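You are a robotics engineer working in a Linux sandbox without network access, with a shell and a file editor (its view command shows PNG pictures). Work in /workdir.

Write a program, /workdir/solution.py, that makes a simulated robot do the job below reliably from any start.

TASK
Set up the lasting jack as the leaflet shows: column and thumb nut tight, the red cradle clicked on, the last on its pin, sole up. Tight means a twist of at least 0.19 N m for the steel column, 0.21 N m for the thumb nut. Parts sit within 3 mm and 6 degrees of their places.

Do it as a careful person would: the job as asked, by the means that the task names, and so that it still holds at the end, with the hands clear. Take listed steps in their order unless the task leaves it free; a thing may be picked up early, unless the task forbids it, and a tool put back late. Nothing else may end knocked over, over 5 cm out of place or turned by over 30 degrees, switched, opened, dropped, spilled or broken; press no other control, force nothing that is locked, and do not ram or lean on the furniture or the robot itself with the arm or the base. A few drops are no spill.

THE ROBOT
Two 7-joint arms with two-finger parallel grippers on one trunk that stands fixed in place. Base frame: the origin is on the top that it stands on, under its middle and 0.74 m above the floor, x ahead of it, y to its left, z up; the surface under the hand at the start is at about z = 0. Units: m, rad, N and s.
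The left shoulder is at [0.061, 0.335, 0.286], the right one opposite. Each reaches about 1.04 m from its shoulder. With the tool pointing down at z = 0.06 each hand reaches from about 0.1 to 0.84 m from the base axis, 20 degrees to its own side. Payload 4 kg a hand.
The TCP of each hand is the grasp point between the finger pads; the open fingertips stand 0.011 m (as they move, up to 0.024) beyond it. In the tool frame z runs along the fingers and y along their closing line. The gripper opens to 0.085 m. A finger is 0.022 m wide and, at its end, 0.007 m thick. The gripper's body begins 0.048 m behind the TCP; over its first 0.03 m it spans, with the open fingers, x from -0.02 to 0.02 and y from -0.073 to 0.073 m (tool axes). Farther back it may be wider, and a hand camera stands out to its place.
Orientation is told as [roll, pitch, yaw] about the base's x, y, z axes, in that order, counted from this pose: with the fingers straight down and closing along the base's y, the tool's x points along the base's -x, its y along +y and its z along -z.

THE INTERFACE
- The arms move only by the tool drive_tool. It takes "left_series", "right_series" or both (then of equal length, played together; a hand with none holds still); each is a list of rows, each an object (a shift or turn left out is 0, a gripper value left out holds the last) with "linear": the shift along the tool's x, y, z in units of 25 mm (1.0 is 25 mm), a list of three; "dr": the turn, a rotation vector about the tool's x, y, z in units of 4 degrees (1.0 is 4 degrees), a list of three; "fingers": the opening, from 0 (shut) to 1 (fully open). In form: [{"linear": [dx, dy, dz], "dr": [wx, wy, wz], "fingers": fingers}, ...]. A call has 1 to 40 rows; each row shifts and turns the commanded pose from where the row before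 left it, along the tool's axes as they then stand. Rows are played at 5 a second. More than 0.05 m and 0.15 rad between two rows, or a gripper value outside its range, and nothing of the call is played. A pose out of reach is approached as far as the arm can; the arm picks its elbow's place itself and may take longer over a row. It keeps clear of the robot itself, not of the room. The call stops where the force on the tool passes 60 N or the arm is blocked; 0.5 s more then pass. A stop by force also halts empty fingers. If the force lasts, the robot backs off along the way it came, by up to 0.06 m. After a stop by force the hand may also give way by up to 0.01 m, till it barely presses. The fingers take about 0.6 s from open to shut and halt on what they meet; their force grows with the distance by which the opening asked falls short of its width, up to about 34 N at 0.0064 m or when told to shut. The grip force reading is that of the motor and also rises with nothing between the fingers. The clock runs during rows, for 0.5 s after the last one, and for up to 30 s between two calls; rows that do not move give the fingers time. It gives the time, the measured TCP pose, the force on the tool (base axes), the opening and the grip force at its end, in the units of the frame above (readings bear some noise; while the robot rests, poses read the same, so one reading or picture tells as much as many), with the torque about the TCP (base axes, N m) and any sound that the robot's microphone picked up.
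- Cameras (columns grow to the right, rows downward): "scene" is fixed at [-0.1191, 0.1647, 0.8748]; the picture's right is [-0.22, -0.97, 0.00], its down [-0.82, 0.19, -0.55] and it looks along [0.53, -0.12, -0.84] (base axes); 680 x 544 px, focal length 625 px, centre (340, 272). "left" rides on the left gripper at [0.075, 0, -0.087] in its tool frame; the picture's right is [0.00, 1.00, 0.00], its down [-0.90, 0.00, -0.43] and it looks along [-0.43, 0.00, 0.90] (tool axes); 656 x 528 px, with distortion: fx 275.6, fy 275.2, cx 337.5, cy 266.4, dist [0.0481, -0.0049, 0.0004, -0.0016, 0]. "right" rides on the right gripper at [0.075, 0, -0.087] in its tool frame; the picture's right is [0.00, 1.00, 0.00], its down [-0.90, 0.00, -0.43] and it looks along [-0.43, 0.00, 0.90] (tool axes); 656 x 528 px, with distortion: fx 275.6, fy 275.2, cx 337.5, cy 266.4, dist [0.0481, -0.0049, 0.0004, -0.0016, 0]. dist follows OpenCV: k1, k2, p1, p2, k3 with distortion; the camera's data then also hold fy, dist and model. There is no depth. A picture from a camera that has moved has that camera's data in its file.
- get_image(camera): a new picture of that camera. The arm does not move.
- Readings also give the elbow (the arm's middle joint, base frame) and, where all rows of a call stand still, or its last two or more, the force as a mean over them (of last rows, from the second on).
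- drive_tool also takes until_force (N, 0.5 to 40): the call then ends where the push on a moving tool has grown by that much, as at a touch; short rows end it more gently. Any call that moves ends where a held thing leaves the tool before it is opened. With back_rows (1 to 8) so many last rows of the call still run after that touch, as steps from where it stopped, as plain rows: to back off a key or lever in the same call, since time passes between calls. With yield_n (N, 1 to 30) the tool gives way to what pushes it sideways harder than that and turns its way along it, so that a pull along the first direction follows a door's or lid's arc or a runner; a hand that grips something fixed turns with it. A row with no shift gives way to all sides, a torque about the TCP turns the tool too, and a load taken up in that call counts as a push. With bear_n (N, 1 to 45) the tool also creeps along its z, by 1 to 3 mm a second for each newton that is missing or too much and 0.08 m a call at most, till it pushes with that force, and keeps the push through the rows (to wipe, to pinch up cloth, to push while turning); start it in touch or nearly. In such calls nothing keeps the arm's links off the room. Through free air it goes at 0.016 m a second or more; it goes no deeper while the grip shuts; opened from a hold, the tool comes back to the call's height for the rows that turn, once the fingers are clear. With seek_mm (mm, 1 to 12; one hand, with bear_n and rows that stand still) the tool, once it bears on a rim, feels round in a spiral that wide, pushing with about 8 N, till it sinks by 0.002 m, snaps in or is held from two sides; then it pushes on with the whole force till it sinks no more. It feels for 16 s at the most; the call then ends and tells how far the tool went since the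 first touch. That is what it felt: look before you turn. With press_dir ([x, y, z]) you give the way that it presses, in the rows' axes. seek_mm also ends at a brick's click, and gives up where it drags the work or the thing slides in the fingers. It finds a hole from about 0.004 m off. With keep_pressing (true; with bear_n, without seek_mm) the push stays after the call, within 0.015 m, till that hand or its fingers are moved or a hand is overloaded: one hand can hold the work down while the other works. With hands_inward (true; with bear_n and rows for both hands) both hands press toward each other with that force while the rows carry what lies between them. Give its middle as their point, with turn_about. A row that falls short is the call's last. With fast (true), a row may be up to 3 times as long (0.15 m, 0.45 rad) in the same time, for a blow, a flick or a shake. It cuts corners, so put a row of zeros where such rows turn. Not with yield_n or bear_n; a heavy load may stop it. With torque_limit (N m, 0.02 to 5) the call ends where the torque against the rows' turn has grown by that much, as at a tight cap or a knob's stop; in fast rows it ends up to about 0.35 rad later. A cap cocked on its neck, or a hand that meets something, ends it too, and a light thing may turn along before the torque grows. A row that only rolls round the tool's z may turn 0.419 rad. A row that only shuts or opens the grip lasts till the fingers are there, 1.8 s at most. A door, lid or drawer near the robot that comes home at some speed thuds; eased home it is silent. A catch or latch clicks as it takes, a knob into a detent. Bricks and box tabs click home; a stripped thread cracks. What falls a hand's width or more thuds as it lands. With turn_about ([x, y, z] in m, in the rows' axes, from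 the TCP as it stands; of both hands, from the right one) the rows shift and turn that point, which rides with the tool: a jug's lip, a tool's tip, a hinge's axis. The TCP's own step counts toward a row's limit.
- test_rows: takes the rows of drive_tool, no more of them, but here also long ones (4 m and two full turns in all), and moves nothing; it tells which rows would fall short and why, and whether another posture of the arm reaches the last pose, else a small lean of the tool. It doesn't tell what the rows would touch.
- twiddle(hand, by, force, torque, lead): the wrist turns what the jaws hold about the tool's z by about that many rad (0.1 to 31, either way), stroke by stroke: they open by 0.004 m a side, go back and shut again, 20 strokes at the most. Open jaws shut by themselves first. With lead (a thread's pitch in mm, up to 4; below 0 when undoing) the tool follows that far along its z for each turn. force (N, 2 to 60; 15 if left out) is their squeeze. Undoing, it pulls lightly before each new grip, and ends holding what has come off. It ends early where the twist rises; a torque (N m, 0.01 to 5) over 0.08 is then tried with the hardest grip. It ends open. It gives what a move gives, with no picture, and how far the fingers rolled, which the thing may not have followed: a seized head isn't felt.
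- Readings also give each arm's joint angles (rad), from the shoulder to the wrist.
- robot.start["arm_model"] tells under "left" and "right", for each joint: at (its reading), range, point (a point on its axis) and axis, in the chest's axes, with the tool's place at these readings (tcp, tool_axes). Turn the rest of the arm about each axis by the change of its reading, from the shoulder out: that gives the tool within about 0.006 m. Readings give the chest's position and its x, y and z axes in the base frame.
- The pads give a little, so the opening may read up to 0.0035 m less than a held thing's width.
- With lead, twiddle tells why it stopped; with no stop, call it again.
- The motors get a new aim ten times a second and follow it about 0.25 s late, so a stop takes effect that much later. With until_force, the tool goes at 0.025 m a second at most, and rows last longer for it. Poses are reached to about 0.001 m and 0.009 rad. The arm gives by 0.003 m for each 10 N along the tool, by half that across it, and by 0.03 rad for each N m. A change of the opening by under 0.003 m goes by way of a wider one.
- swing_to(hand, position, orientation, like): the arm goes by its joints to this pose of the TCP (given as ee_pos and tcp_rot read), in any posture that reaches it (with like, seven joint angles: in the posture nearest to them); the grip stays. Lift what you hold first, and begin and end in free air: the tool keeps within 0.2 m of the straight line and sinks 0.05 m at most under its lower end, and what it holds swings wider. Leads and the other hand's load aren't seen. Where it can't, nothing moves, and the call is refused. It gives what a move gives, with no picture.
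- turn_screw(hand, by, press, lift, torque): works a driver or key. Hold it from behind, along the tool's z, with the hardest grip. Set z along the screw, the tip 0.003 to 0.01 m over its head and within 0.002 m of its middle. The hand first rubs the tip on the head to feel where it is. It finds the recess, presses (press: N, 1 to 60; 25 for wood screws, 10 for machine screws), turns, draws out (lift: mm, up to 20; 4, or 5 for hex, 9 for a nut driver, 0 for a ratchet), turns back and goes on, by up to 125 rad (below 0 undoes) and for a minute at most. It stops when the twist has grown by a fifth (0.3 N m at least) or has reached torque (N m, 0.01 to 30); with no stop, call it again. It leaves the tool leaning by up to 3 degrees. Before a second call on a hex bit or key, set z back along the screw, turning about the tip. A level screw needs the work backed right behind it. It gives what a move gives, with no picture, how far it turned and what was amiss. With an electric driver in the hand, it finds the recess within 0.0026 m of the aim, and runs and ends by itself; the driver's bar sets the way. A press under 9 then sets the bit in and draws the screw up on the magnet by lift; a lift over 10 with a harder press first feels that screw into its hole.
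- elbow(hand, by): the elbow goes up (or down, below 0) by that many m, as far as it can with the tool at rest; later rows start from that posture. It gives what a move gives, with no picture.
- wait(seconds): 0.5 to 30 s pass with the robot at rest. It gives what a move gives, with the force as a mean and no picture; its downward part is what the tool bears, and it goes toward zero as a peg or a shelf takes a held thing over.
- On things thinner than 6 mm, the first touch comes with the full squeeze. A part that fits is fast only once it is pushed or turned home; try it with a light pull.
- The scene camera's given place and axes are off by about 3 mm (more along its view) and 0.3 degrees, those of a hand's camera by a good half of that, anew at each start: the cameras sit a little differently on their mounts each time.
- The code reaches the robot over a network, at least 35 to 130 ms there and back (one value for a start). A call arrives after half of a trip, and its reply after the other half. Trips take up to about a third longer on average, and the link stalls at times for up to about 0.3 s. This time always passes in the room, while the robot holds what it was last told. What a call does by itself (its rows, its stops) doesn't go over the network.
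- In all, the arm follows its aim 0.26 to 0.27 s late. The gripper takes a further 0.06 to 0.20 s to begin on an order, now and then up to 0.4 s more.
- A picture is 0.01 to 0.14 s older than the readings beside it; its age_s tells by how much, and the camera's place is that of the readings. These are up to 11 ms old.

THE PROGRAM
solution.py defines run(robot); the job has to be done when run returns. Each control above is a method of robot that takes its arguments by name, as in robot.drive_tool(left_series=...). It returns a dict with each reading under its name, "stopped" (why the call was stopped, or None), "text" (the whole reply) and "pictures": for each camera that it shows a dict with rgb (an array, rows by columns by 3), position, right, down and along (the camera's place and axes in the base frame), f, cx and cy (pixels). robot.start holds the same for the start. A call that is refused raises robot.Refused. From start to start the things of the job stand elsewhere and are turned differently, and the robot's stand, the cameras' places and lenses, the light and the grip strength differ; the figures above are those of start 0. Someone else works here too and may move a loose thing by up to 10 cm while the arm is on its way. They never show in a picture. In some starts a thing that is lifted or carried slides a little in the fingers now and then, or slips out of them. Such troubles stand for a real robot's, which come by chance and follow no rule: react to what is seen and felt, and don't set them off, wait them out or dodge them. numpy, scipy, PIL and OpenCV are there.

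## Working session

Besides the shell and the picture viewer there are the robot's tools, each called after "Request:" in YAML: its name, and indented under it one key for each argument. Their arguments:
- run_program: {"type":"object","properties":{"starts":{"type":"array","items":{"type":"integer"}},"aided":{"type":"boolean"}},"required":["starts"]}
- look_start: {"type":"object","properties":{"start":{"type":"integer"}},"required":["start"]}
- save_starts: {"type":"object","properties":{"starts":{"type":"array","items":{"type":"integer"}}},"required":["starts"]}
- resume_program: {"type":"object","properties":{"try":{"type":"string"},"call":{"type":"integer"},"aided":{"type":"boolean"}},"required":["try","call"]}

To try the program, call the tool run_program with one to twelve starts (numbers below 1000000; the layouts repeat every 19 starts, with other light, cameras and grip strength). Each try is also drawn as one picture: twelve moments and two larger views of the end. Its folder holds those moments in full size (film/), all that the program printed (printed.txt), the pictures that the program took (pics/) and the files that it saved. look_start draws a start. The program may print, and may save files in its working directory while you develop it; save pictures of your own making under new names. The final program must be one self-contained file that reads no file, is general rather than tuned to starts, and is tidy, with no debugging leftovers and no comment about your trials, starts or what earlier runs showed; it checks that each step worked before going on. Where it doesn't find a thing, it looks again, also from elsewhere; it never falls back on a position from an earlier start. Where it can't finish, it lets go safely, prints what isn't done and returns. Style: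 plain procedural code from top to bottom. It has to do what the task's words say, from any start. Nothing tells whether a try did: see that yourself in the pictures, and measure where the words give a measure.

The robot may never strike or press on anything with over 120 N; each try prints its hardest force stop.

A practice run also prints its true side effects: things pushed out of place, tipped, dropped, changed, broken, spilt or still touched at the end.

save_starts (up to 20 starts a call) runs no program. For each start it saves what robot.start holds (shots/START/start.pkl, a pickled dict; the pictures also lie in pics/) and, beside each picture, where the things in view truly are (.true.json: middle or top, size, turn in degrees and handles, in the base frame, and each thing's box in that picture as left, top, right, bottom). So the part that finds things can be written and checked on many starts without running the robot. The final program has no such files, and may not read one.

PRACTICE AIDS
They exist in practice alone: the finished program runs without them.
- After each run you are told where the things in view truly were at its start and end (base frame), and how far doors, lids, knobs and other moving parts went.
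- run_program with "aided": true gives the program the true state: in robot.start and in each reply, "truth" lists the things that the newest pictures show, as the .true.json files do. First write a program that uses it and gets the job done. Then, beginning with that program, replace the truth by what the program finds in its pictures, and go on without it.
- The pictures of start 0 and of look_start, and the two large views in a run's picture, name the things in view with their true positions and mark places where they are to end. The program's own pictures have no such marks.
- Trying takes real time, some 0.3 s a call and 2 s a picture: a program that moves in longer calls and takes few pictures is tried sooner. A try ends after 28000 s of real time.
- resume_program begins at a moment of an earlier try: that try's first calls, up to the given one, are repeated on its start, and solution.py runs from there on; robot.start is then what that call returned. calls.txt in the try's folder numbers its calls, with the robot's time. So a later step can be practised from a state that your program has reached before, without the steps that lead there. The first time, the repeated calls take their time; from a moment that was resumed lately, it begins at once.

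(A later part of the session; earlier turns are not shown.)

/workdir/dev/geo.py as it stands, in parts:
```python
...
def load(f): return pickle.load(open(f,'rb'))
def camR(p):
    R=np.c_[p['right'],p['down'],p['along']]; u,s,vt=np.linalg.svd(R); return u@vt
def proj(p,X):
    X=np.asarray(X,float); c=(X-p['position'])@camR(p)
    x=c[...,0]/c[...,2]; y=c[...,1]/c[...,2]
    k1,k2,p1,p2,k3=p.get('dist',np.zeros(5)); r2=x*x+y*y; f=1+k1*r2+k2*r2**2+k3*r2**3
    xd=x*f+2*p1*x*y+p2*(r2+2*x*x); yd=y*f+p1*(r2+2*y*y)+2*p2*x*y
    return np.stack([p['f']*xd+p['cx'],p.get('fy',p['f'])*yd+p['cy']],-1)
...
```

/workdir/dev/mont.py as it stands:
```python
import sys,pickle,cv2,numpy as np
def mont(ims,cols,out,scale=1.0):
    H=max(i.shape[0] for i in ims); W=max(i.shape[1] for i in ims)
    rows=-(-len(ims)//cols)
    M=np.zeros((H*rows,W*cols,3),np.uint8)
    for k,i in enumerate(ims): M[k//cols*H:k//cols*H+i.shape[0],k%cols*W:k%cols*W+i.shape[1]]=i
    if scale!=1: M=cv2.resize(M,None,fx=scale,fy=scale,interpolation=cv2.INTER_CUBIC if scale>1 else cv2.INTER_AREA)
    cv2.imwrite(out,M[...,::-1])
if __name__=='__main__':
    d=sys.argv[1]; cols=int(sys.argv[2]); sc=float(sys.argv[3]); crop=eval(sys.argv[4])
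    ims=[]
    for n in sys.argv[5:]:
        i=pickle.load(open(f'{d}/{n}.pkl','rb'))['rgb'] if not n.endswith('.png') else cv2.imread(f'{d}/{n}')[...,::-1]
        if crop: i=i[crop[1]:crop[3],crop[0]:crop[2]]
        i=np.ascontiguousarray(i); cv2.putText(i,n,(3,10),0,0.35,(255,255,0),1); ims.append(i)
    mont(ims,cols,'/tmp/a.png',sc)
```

View /tmp/b.png

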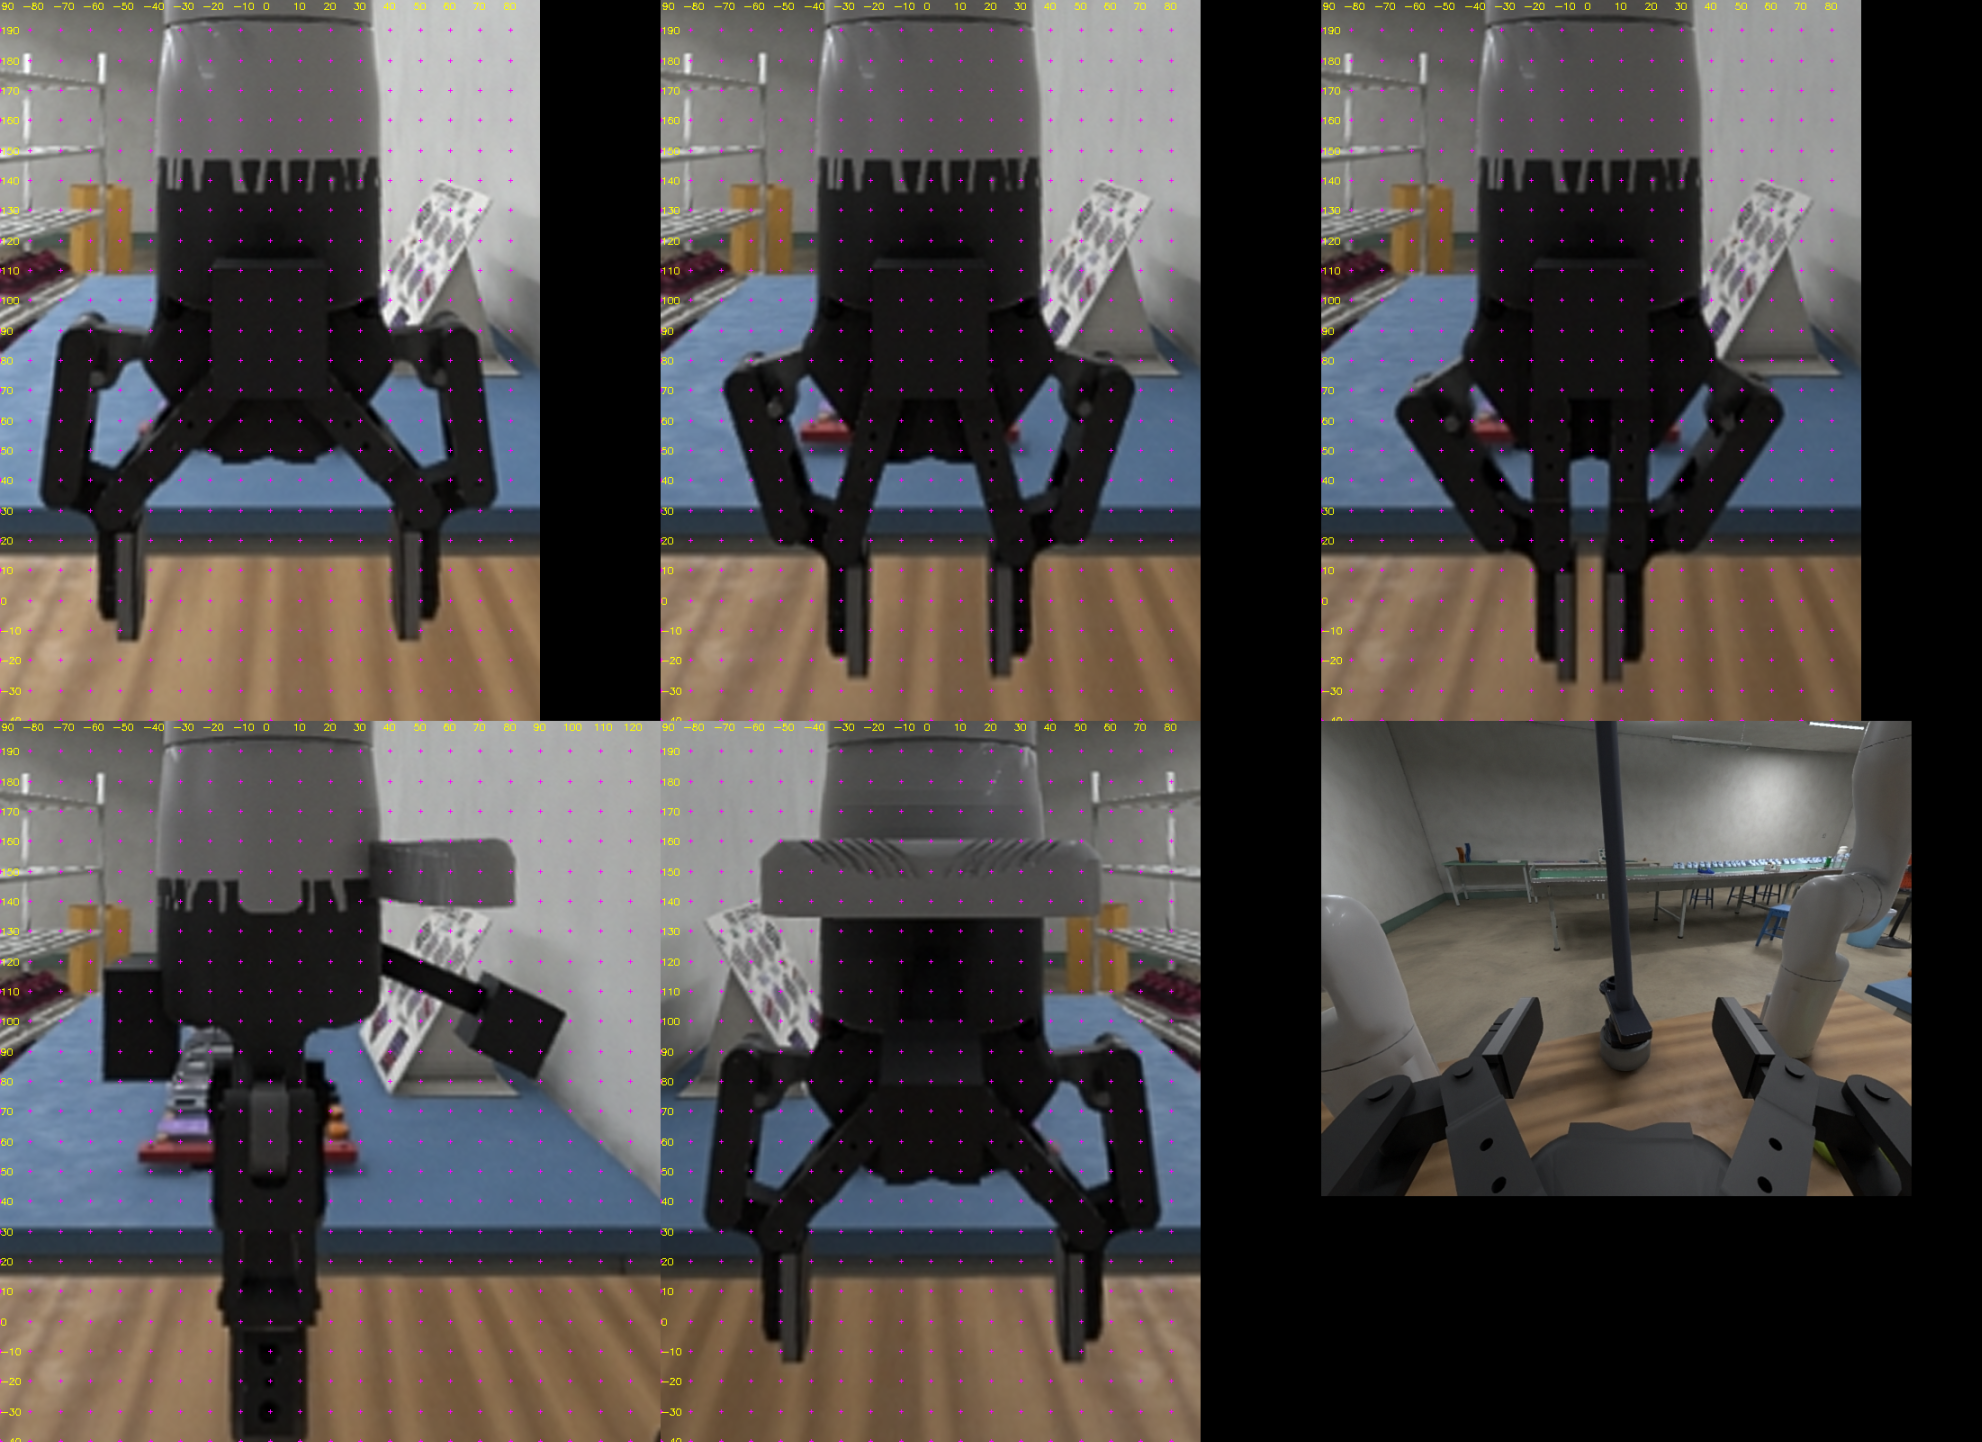

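View /tmp/a.png

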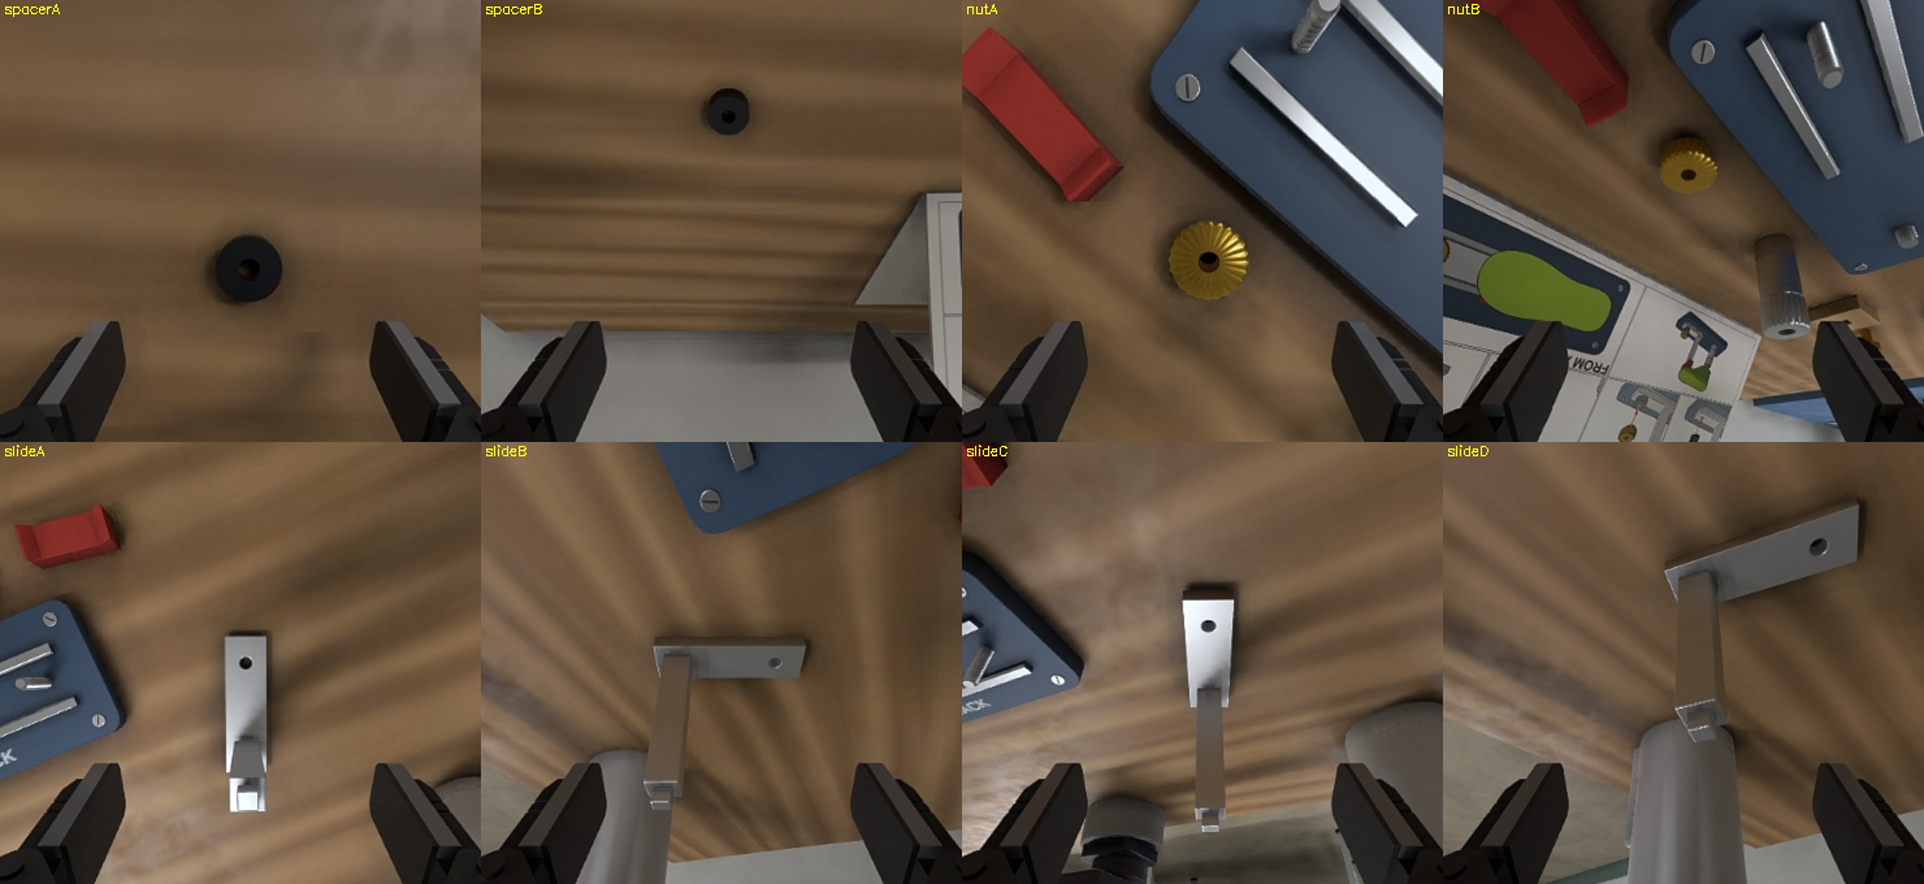

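```bash
cd /workdir/dev && cat > fit0.py <<'EOF'
from geo import *
from scipy.optimize import least_squares
from scipy.ndimage import map_coordinates
def T4(p=(0,0,0),rv=(0,0,0)):
    T=np.eye(4); T[:3,:3]=Rot.from_rotvec(rv).as_matrix(); T[:3,3]=p; return T
def ap(T,X): return X@T[:3,:3].T+T[:3,3]
def lathe(profile,at=(0,0),n=32):
    a=np.arange(n)*2*np.pi/n
    return np.array([np.c_[at[0]+r*np.cos(a),at[1]+r*np.sin(a),np.full(n,z)] for r,z in profile])
def box(x0,x1,y0,y1,z0,z1):
    return np.array([[(x0,y0,z),(x1,y0,z),(x1,y1,z),(x0,y1,z)] for z in (z0,z1)])
def rrect(a,b,r,z):
    t=np.concatenate([np.linspace(0,np.pi/2,6)+k*np.pi/2 for k in range(4)])
    s=np.repeat([(1,1),(-1,1),(-1,-1),(1,-1)],6,0)
    return np.c_[s[:,0]*(a-r)+r*np.cos(t),s[:,1]*(b-r)+r*np.sin(t),np.full(24,z)]
def verts(lofts): return np.vstack([np.vstack([L.reshape(-1,3),L[0].mean(0),L[-1].mean(0)]) for L in lofts])/1000
def mesh(lofts,spacing=2.0,smooth=False):
    F=[];o=0
    for L in lofts:
        m,n=L.shape[:2]; i=np.arange(n); j=(i+1)%n
        for k in range(m-1):
            a=o+k*n; F+=[np.c_[a+i,a+j,a+n+j],np.c_[a+i,a+n+j,a+n+i]]
        F+=[np.c_[o+j,o+i,np.full(n,o+m*n)],np.c_[o+(m-1)*n+i,o+(m-1)*n+j,np.full(n,o+m*n+1)]]
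        o+=m*n+2
    V=verts(lofts); F=np.vstack(F)
    N=np.cross(V[F[:,1]]-V[F[:,0]],V[F[:,2]]-V[F[:,0]]); N/=np.linalg.norm(N,axis=1)[:,None]+1e-20
    own={(f[k],f[(k+1)%3]):i for i,f in enumerate(F) for k in range(3)}
    E=[]
    for (a,b),f in own.items():
        if a<b:
            g=own[b,a]; c=N[f]@N[g]
            if c>0.99999: continue
            n=max(1,int(round(np.linalg.norm(V[a]-V[b])*1000/spacing)))
            E+=[(a,b,f,g,(k+0.5)/n,c<0.88 and not smooth) for k in range(n)]
    E=np.array(E,float)
    return dict(V=V,F=F,N=N,a=E[:,0].astype(int),b=E[:,1].astype(int),f=E[:,2].astype(int),g=E[:,3].astype(int),t=E[:,4:5],crease=E[:,5]>0)
def pts(M,V,i): return V[M['a'][i]]*(1-M['t'][i])+V[M['b'][i]]*M['t'][i]
def hidden(X,eye,tris,eps=0.0007):
    e1=tris[:,1]-tris[:,0]; e2=tris[:,2]-tris[:,0]; s=eye-tris[:,0]
    D=X-eye; L=np.linalg.norm(D,axis=1); D=D/L[:,None]
    n=np.cross(e2,e1); det=D@n.T; det[np.abs(det)<1e-15]=1e-15
    q=np.cross(s,e1); u=D@np.cross(e2,s).T/det; v=D@q.T/det; t=(e2*q).sum(1)/det
    return ((u>=0)&(v>=0)&(u+v<=1)&(t>0)&(t<L[:,None]-eps)).any(1)
def visible(M,V,eye):
    F=M['F']; N=np.cross(V[F[:,1]]-V[F[:,0]],V[F[:,2]]-V[F[:,0]])
    front=(N*(eye-V[F[:,0]])).sum(1)>0
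    f,g=front[M['f']],front[M['g']]
    i=np.flatnonzero((f!=g)|(f&g&M['crease']))
    i=i[~hidden(pts(M,V,i),eye,V[F[front]])]
    return i,(f!=g)[i]
def fingermask(p):
    m=np.zeros(p['rgb'].shape[:2],np.uint8)
    if 'dist' in p:
        cv2.fillPoly(m,[np.array([(0,400),(150,370),(208,303),(245,303),(247,350),(205,440),(470,440),(425,350),(428,303),(465,303),(520,370),(656,400),(656,528),(0,528)])],1)
    return m
def feat(p,kind=None):
    im=cv2.GaussianBlur(p['rgb'].astype(np.float32),(0,0),0.7)
    if kind is None:
        return im/(im.mean(2,keepdims=True)*0+100)
    r,g,b=[im[...,k] for k in range(3)]
    return ({'blue':b-r,'green':g-0.55*r-0.55*b,'red':r-1.5*g,'brass':0.5*(r+g)-1.7*b}[kind]/100)[...,None]
def find_edges(f,uv,nrm,rad):
    s=np.arange(-rad-1,rad+1.01,0.5)
    P=(uv[:,None]+nrm[:,None]*s[None,:,None]).astype(np.float32)
    prof=np.stack([map_coordinates(f[...,c],[P[...,1],P[...,0]],order=3 if 0 else 1,mode='nearest') for c in range(f.shape[2])],-1)
    g=np.linalg.norm(prof[:,2:]-prof[:,:-2],axis=2); s=s[1:-1]
    pk=(g[:,1:-1]>=g[:,:-2])&(g[:,1:-1]>=g[:,2:])
    k=np.argmax(g[:,1:-1]*pk*np.exp(-0.5*(s[1:-1]/(0.7*rad))**2),1)+1; r=np.arange(len(g))
    a,b,c=g[r,k-1],g[r,k],g[r,k+1]
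    off=s[k]+0.5*np.clip(0.5*(a-c)/np.minimum(a-2*b+c,-1e-9),-0.5,0.5)
    return off,b*pk[r,k-1]
def corrected(p,d):
    R=camR(p); R2=R@Rot.from_rotvec(d[3:]).as_matrix()
    return {**p,'position':p['position']+R@d[:3],'right':R2[:,0],'down':R2[:,1],'along':R2[:,2]}
def fit(build,x0,sig,pics,camf,kind=None,rads=(8,5,3,2,2),spacing=2.0,smooth=False,sil_only=False,show=None,zoom=3,use=None):
    """build(x)->(lofts,T); camf(x,p)->picture"""
    x=np.array(x0,float); x0=x.copy(); sig=np.array(sig,float)
    fs=[feat(p,kind) for p in pics]; ms=[fingermask(p) if p.get('mask') is None else p['mask'] for p in pics]
    for rad in rads:
        lofts,T=build(x); M=mesh(lofts,spacing,smooth); obs=[]
        for k,(p0,f,m) in enumerate(zip(pics,fs,ms)):
            p=camf(x,p0); V=ap(T,M['V']) if T.ndim==2 else ap(T[k],M['V']); i,sil=visible(M,V,p['position'])
            if sil_only: i=i[sil]
            if use is not None: i=i[use(pts(M,M['V'],i))]
            X=pts(M,V,i); c=(X-p['position'])@camR(p); uv=proj(p,X); t=proj(p,X+(V[M['b'][i]]-V[M['a'][i]])*1e-3)-uv; t/=np.linalg.norm(t,axis=1)[:,None]+1e-12
            ok=(c[:,2]>0.4*np.linalg.norm(c,axis=1))&(uv[:,0]>4)&(uv[:,1]>4)&(uv[:,0]<m.shape[1]-5)&(uv[:,1]<m.shape[0]-5)
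            ok[ok]=m[uv[ok,1].astype(int),uv[ok,0].astype(int)]==0
            i,uv,t=i[ok],uv[ok],t[ok]; n=np.c_[t[:,1],-t[:,0]]
            if len(i)==0: obs.append((i,uv,n,np.zeros(0))); continue
            off,st=find_edges(f,uv,n,rad)
            obs.append((i,uv+n*off[:,None],n,np.clip((st-0.02)/0.06,0,1)))
        def res(x):
            lofts,T=build(x); V0=verts(lofts); out=[]
            for k,(p0,(i,uv,n,w)) in enumerate(zip(pics,obs)):
                V=ap(T,V0) if T.ndim==2 else ap(T[k],V0)
                r=((proj(camf(x,p0),pts(M,V,i))-uv)*n).sum(1); c=rad/4
                out.append(w*np.sign(r)*c*np.sqrt(np.log1p((r/c)**2)))
            return np.concatenate(out+[(x-x0)/sig*0.5])
        o=least_squares(res,x,x_scale=sig,max_nfev=12); x=o.x
    r=o.fun[:-len(x)]; print('rms',np.sqrt((r**2).mean()).round(3),'n',len(r))
    if show:
        from mont import mont
        lofts,T=build(x); ims=[]
        for k,(p0,(i,uv,n,w)) in enumerate(zip(pics,obs)):
            if not len(i): continue
            V=ap(T,verts(lofts)) if T.ndim==2 else ap(T[k],verts(lofts)); u=proj(camf(x,p0),pts(M,V,i))
            lo=np.maximum(u.min(0)-10,0).astype(int); hi=(u.max(0)+10).astype(int)
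            z=min(zoom,620/(hi-lo).max())
            im=cv2.resize(p0['rgb'][lo[1]:hi[1],lo[0]:hi[0]],None,fx=z,fy=z,interpolation=cv2.INTER_CUBIC)
            for q in ((u-lo+0.5)*z-0.5): cv2.circle(im,tuple(int(round(v)) for v in q),1,(255,0,255),-1)
            ims.append(im)
        mont(ims,min(len(ims),max(1,1900//max(i.shape[1] for i in ims))),show)
    return x
EOF
cat > g1.py <<'EOF'
from fit0 import *
np.set_printoptions(precision=2,suppress=True,linewidth=200)
L=lambda n: load(f'/workdir/runs/003_start0/{n}.pkl')
pics=[L(n) for n in 'plate0 plateA plateB plateC plateD colB cradleB cradleC pinA'.split()]
names='px py yaw  a b r h ch  sx sy sr sz  x0 x1 y0 y1 rz  s1 r1 z1  s2 r2 z2'.split()
def build(x):
    px,py,yaw,a,b,r,h,ch,sx,sy,sr,sz,x0,x1,y0,y1,rz,s1,r1,z1,s2,r2,z2=x[6:]
    lo=[np.array([rrect(a,b,r,0),rrect(a,b,r,h)])]
    lo+=[lathe([(sr,sz-0.05),(sr,sz)],(i*sx,j*sy),12) for i in (1,-1) for j in (1,-1)]
    lo+=[box(x0,x1,y0,y1,h,rz),box(x0,x1,-y1,-y0,h,rz),lathe([(r1,h),(r1,z1-1),(r1-1,z1)],(s1,0),16),lathe([(r2,h),(r2,z2-1),(r2-1,z2)],(s2,0),16)]
    return lo,T4((px/1000,py/1000,0),(0,0,np.radians(yaw)))
x0=[0]*6+[450,59,180, 122,50,12,16,0, 110,38,5,17, 15,103,15.5,22.5,21, -75,6,28, 88,4,44]
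sig=[2]*3+[3]*3+[5,5,2]+[2]*20
cam=lambda x,p: corrected(p,x[:6]/1000)
x=fit(build,x0,sig,pics,cam,spacing=3,rads=(6,4,3,2,2,1.5),show='/tmp/a.png')
print(x[:6]); print(dict(zip(names,x[6:].round(2).tolist())))
EOF
time python3 g1.py
```

```text
rms 0.353 n 4608
[ 1.63 -1.35 -2.08 -1.66 -2.06 -2.45]
{'px': 450.52, 'py': 60.09, 'yaw': 180.18, 'a': 124.59, 'b': 49.84, 'r': 11.85, 'h': 15.59, 'ch': -0.0, 'sx': 109.93, 'sy': 37.99, 'sr': 4.65, 'sz': 16.9, 'x0': 13.06, 'x1': 102.77, 'y0': 15.6, 'y1': 23.1, 'rz': 20.25, 's1': -74.9, 'r1': 5.88, 'z1': 27.97, 's2': 87.93, 'r2': 3.97, 'z2': 44.57}
real	0m16.271s
user	0m23.968s
sys	0m0.336s
```

View /tmp/a.png

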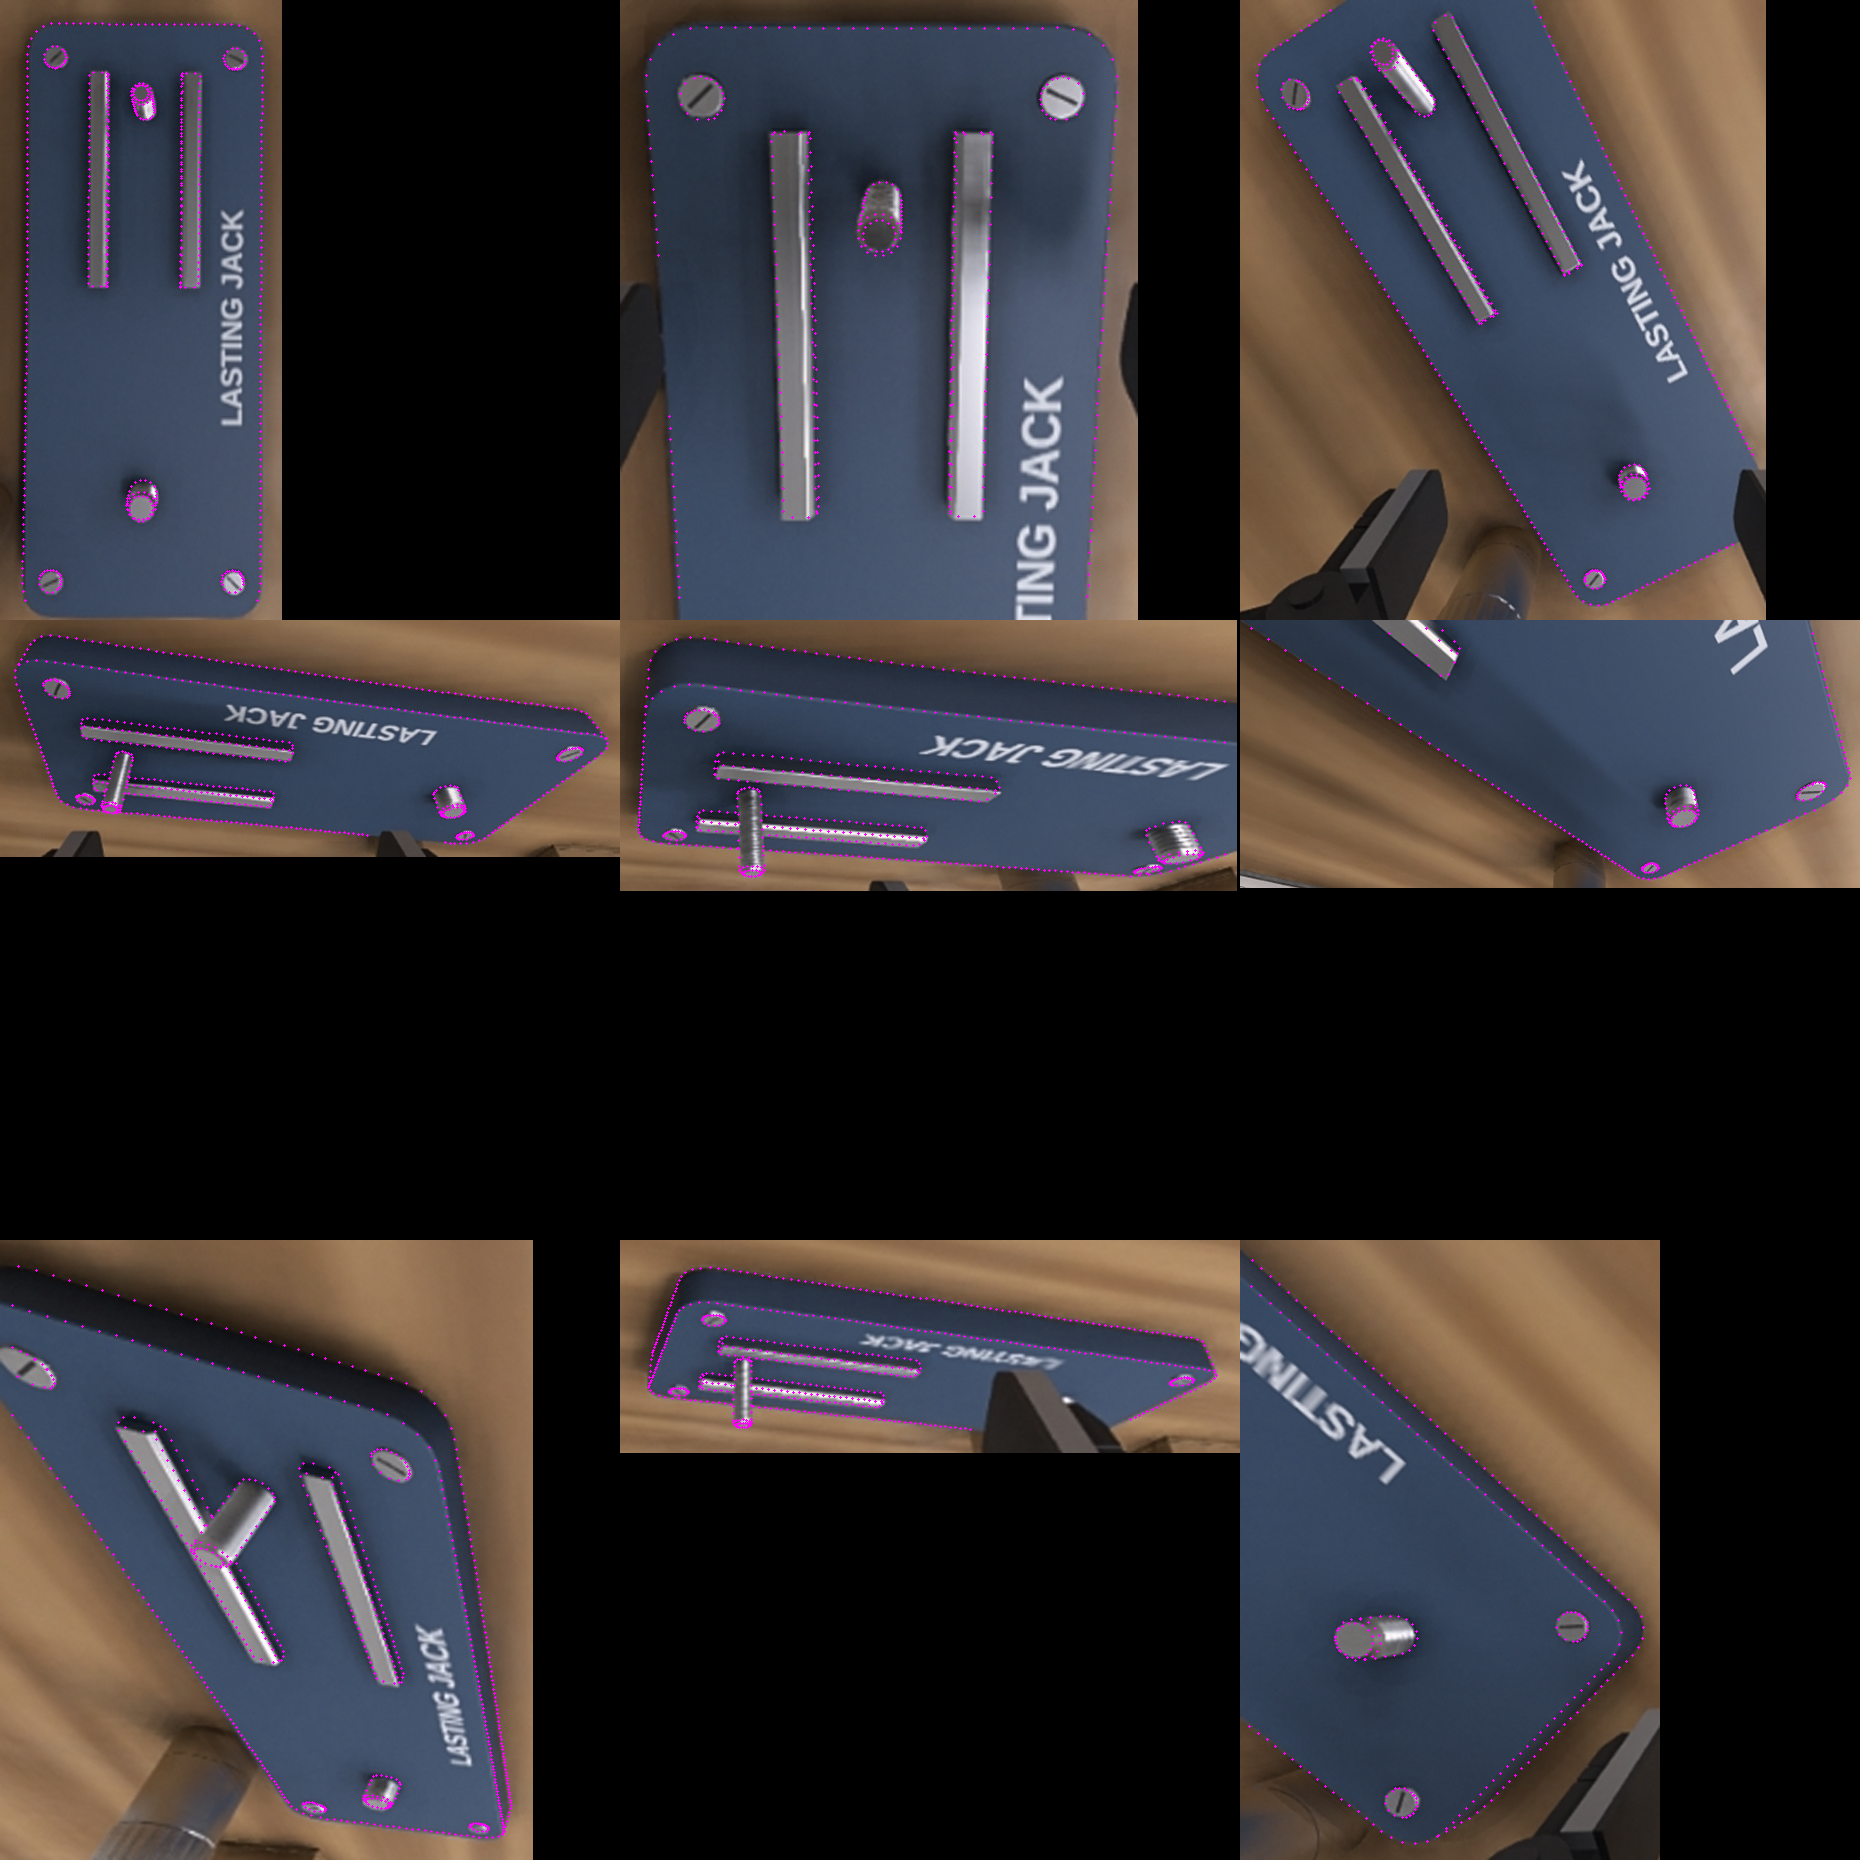

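```bash
cd /workdir/dev && cat > g2.py <<'EOF'
from fit0 import *
import shutil
np.set_printoptions(precision=2,suppress=True,linewidth=200)
d=np.array([1.63,-1.35,-2.08,-1.66,-2.06,-2.45])/1000
L=lambda n: corrected(load(f'/workdir/runs/003_start0/{n}.pkl'),d)
cam=lambda x,p:p
def go(names,x0,build,pics,out,sig=None,**kw):
    x=fit(build,x0,sig or [2]*len(x0),pics,cam,show=out,zoom=5,**kw); print(dict(zip(names.split(),x.round(2).tolist())))
def pin(x):
    px,py,r0,z0,r1,z1,r2,z2=x
    return [lathe([(r0-0.7,0),(r0,1),(r0,z0),(r1,z0),(r1,z1),(r2,z1),(r2,z2-2),(r2-1.5,z2)],n=24)],T4((px/1000,py/1000,0))
go('px py r0 z0 r1 z1 r2 z2',[626,162,6,18,12.5,26,4.5,52],pin,[L(n) for n in 'pinA pinB lastB lastC cradleB'.split()],'/tmp/p1.png',rads=(5,3,2,2))
def col(x):
    px,py,r0,z0,r1,z1,r2=x
    return [lathe([(r0,0),(r0,z0),(r1,z0),(r1,z1),(r2,z1),(r2,z1-20)],n=24)],T4((px/1000,py/1000,0))
go('px py r0 z0 r1 z1 r2',[538,-14,15,50,16.3,75,6],col,[L(n) for n in 'colB plateB lastB plate0'.split()],'/tmp/p2.png',rads=(5,3,2,2))
def cr(x):
    px,py,yaw,a,b,z0,z1,b1,b2=x
    prof=np.array([(-b,0),(b,0),(b,z1),(b2,z1),(b1,z0),(-b1,z0),(-b2,z1),(-b,z1)])
    return [np.array([np.c_[np.full(8,s),prof] for s in (-a,a)])],T4((px/1000,py/1000,0),(0,0,np.radians(yaw)))
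go('px py yaw a b z0 z1 b1 b2',[322,214,18,11,29,14,22,21,28.5],cr,[L(n) for n in 'cradleA cradleB cradleC plate0'.split()],'/tmp/p3.png',rads=(5,3,2,2))
from mont import mont
mont([cv2.imread(f'/tmp/p{i}.png')[...,::-1] for i in (1,2,3)],1,'/tmp/a.png',0.8)
EOF
time python3 g2.py
```

```text
rms 0.397 n 782
{'px': 626.26, 'py': 162.51, 'r0': 5.68, 'z0': 20.23, 'r1': 12.45, 'z1': 28.16, 'r2': 4.64, 'z2': 50.77}
rms 0.372 n 581
{'px': 538.55, 'py': -13.88, 'r0': 15.91, 'z0': 51.33, 'r1': 16.75, 'z1': 75.06, 'r2': 6.08}
rms 0.331 n 974
{'px': 322.13, 'py': 214.59, 'yaw': 18.03, 'a': 10.85, 'b': 28.8, 'z0': 16.12, 'z1': 21.41, 'b1': 20.23, 'b2': 28.95}
real	0m3.059s
user	0m3.335s
sys	0m0.164s
```

View /tmp/a.png

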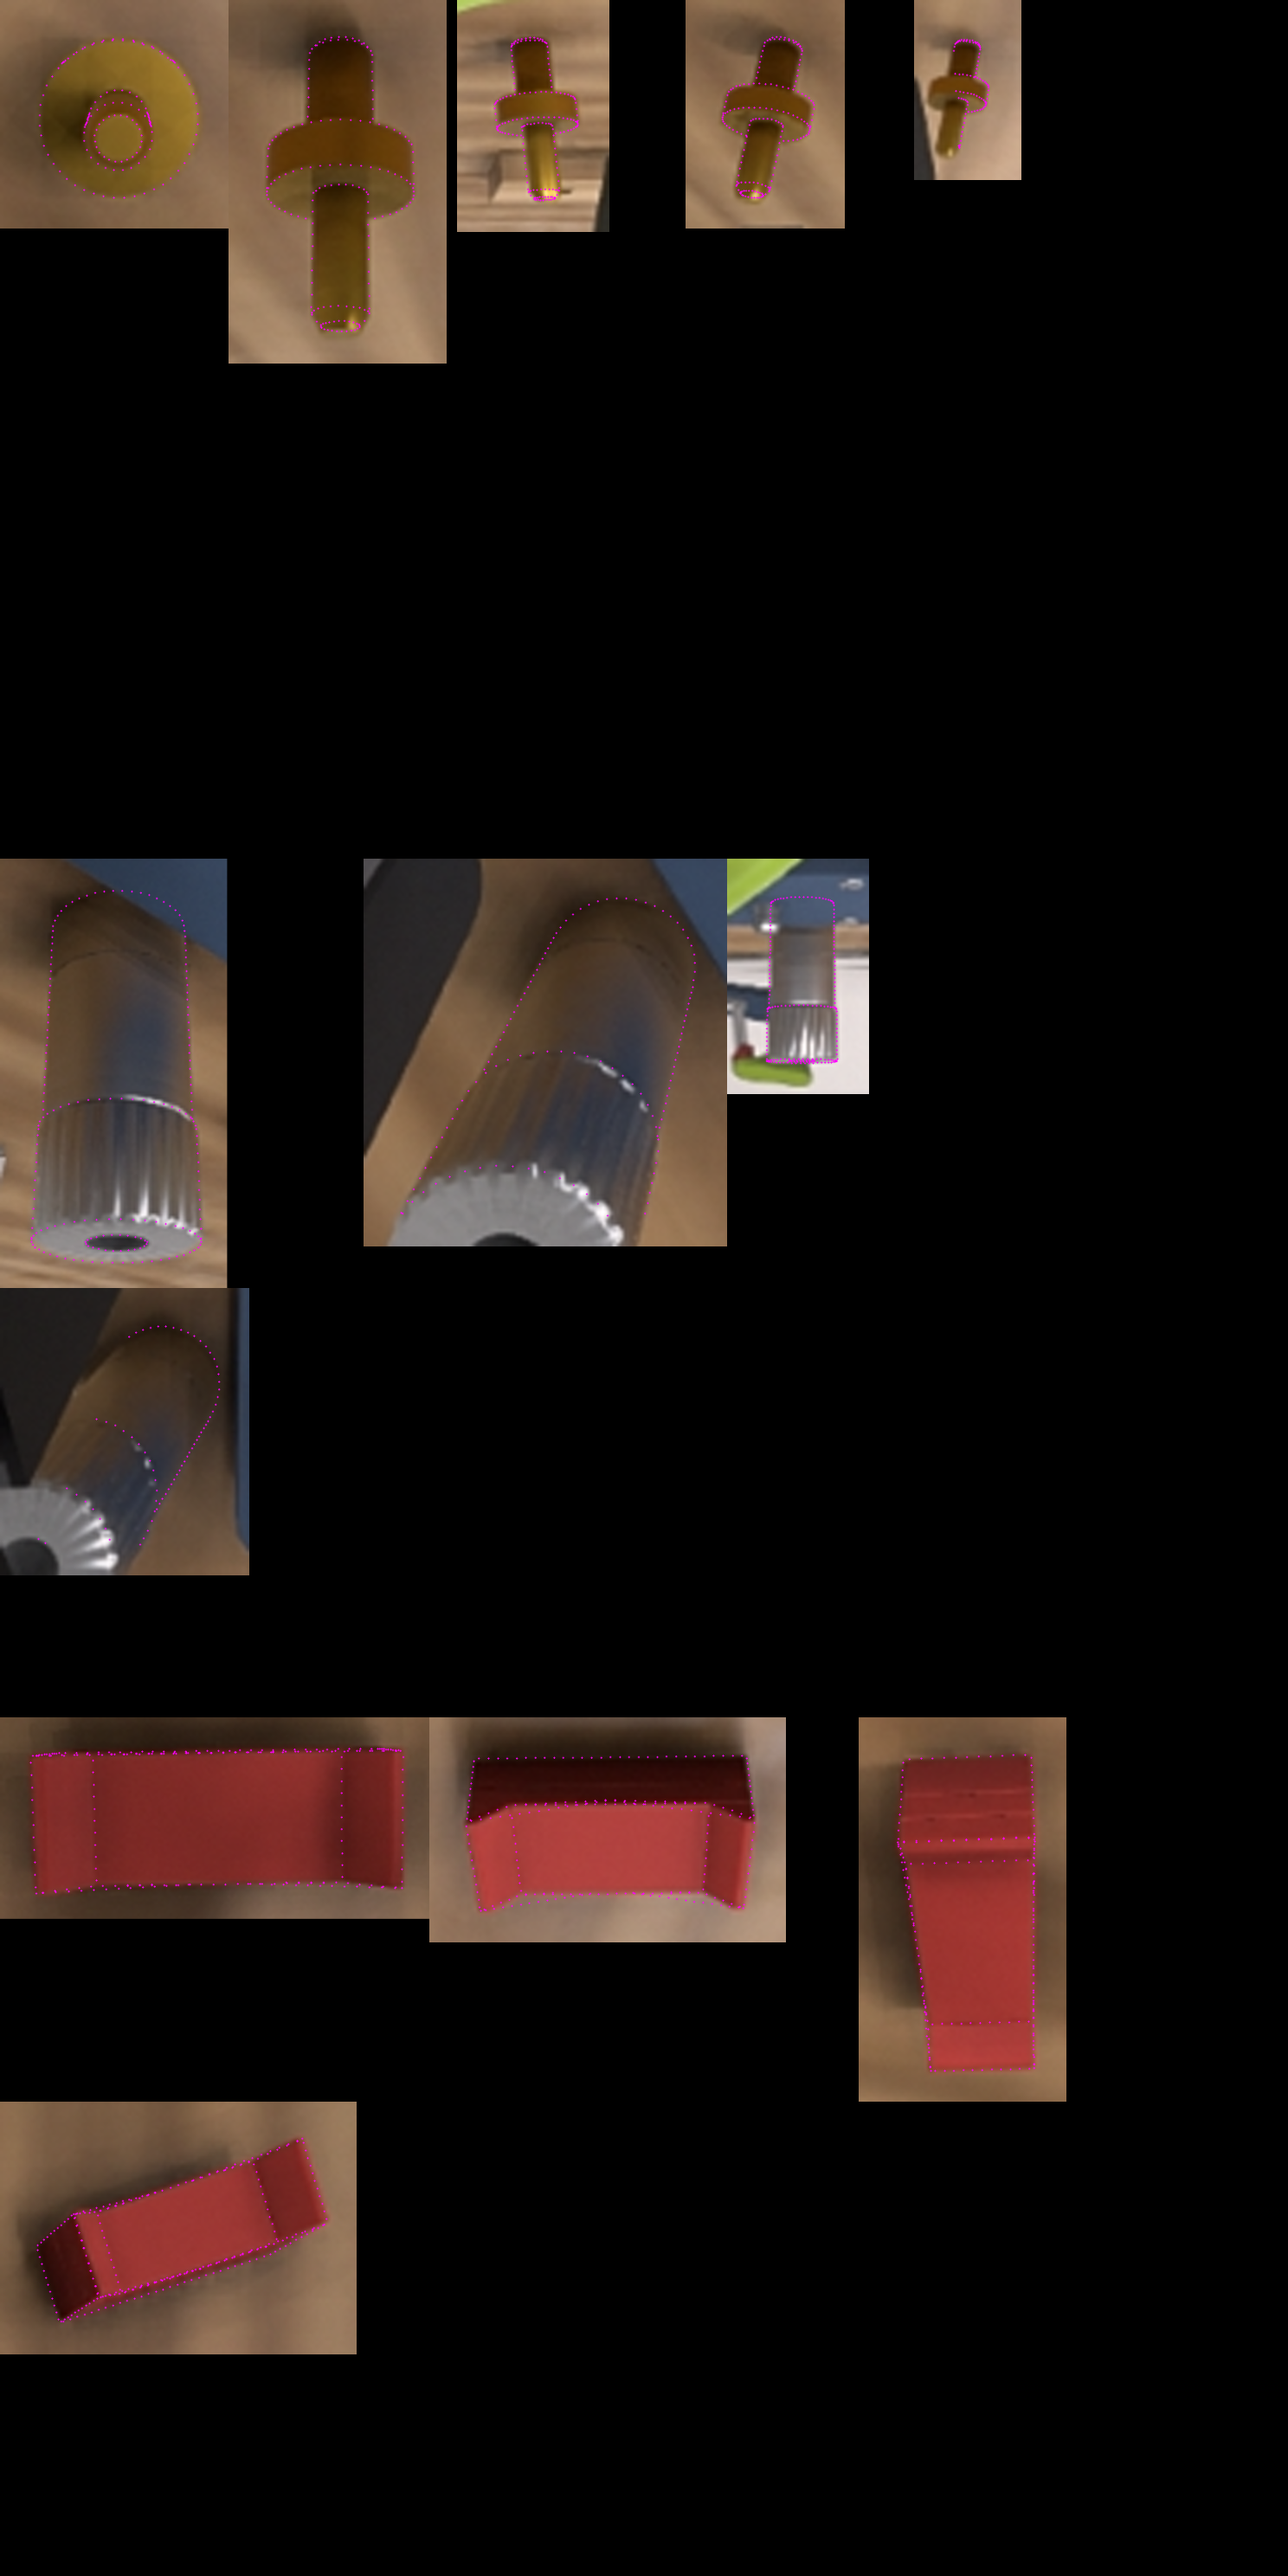

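```bash
cd /workdir/dev && cat > g3.py <<'EOF'
from fit0 import *
np.set_printoptions(precision=2,suppress=True,linewidth=200)
L0=lambda n: load(f'/workdir/runs/005_start3/{n}.pkl')
def plate(x):
    px,py,yaw=x[6:]
    lo=[np.array([rrect(125,50,12,0),rrect(125,50,12,16)])]
    lo+=[lathe([(4.7,16.95),(4.7,17)],(i*110,j*38),12) for i in (1,-1) for j in (1,-1)]
    lo+=[box(13,103,15.5,23,16,20.3),box(13,103,-23,-15.5,16,20.3),lathe([(6,16),(6,27),(5,28)],(-75,0),16),lathe([(4,16),(4,44),(3,45)],(88,0),16)]
    return lo,T4((px/1000,py/1000,0),(0,0,np.radians(yaw)))
x=fit(plate,[0]*6+[290,0,-90],[2]*3+[3]*3+[5,5,2],[L0(n) for n in 'nutA nutB slideA slideB slideC'.split()],lambda x,p: corrected(p,x[:6]/1000),spacing=3,rads=(10,6,4,3,2,2))
print(x)
L=lambda n: corrected(L0(n),x[:6]/1000)
cam=lambda x,p:p
def go(names,x0,build,pics,out,sig=None,**kw):
    x=fit(build,x0,sig or [2]*len(x0),pics,cam,show=out,zoom=3.5,**kw); print(dict(zip(names.split(),x.round(2).tolist())))
def nut(x):
    px,py,r0,z0,r1,z1,r2=x
    return [lathe([(r0,0),(r0,z0),(r1,z0),(r1,z1),(r2,z1),(r2,z1-10)],n=24)],T4((px/1000,py/1000,0))
go('px py r0 z0 r1 z1 r2',[373,-62,10,5,16,18,4.2],nut,[L(n) for n in 'nutA nutB'.split()],'/tmp/p1.png',rads=(5,3,2,2))
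def sp(x):
    px,py,r0,z1,r2=x
    return [lathe([(r0,0),(r0,z1),(r2,z1),(r2,0.1)],n=24)],T4((px/1000,py/1000,0))
go('px py r0 z1 r2',[426,-335,13,9,4.4],sp,[L(n) for n in 'spacerA spacerB'.split()],'/tmp/p2.png',rads=(5,3,2,2))
def sl(x):
    px,py,yaw,a,b,h,hx,hr,c,pa,pb,pz,ga,gb,gz=x
    return [box(-a,a,-b,b,0,h),lathe([(hr,h),(hr,h+.02)],(hx,0),16),box(c-pa,c+pa,-pb,pb,h,pz),box(c-ga,c+ga,-gb,gb,pz,gz)],T4((px/1000,py/1000,0),(0,0,np.radians(yaw)))
go('px py yaw a b h hx hr c pa pb pz ga gb gz',[220,-210,-23,50,15,8,30,4.5,-35,9,8,105,5,5,113],sl,[L(n) for n in 'slideA slideB slideC slideD'.split()],'/tmp/p3.png',rads=(8,5,3,2,2))
ims=[cv2.imread(f'/tmp/p{i}.png') for i in (1,2,3)]
W=max(i.shape[1] for i in ims)
cv2.imwrite('/tmp/a.png',np.vstack([np.pad(i,((0,0),(0,W-i.shape[1]),(0,0))) for i in ims]))
EOF
time python3 g3.py
```

```text
rms 0.42 n 2530
[ -1.89   1.77  -2.7    2.98   3.68   0.03 288.44   0.95 -89.85]
rms 0.394 n 212
{'px': 371.86, 'py': -61.27, 'r0': 10.0, 'z0': 6.84, 'r1': 15.93, 'z1': 17.59, 'r2': 4.34}
rms 0.334 n 220
{'px': 426.16, 'py': -333.49, 'r0': 13.33, 'z1': 7.14, 'r2': 4.44}
rms 0.342 n 1531
{'px': 218.82, 'py': -209.64, 'yaw': -22.4, 'a': 50.0, 'b': 15.04, 'h': 9.79, 'hx': 31.28, 'hr': 4.47, 'c': -34.72, 'pa': 8.72, 'pb': 9.09, 'pz': 104.83, 'ga': 5.01, 'gb': 4.95, 'gz': 113.82}
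real	0m5.956s
user	0m10.232s
sys	0m0.152s
```

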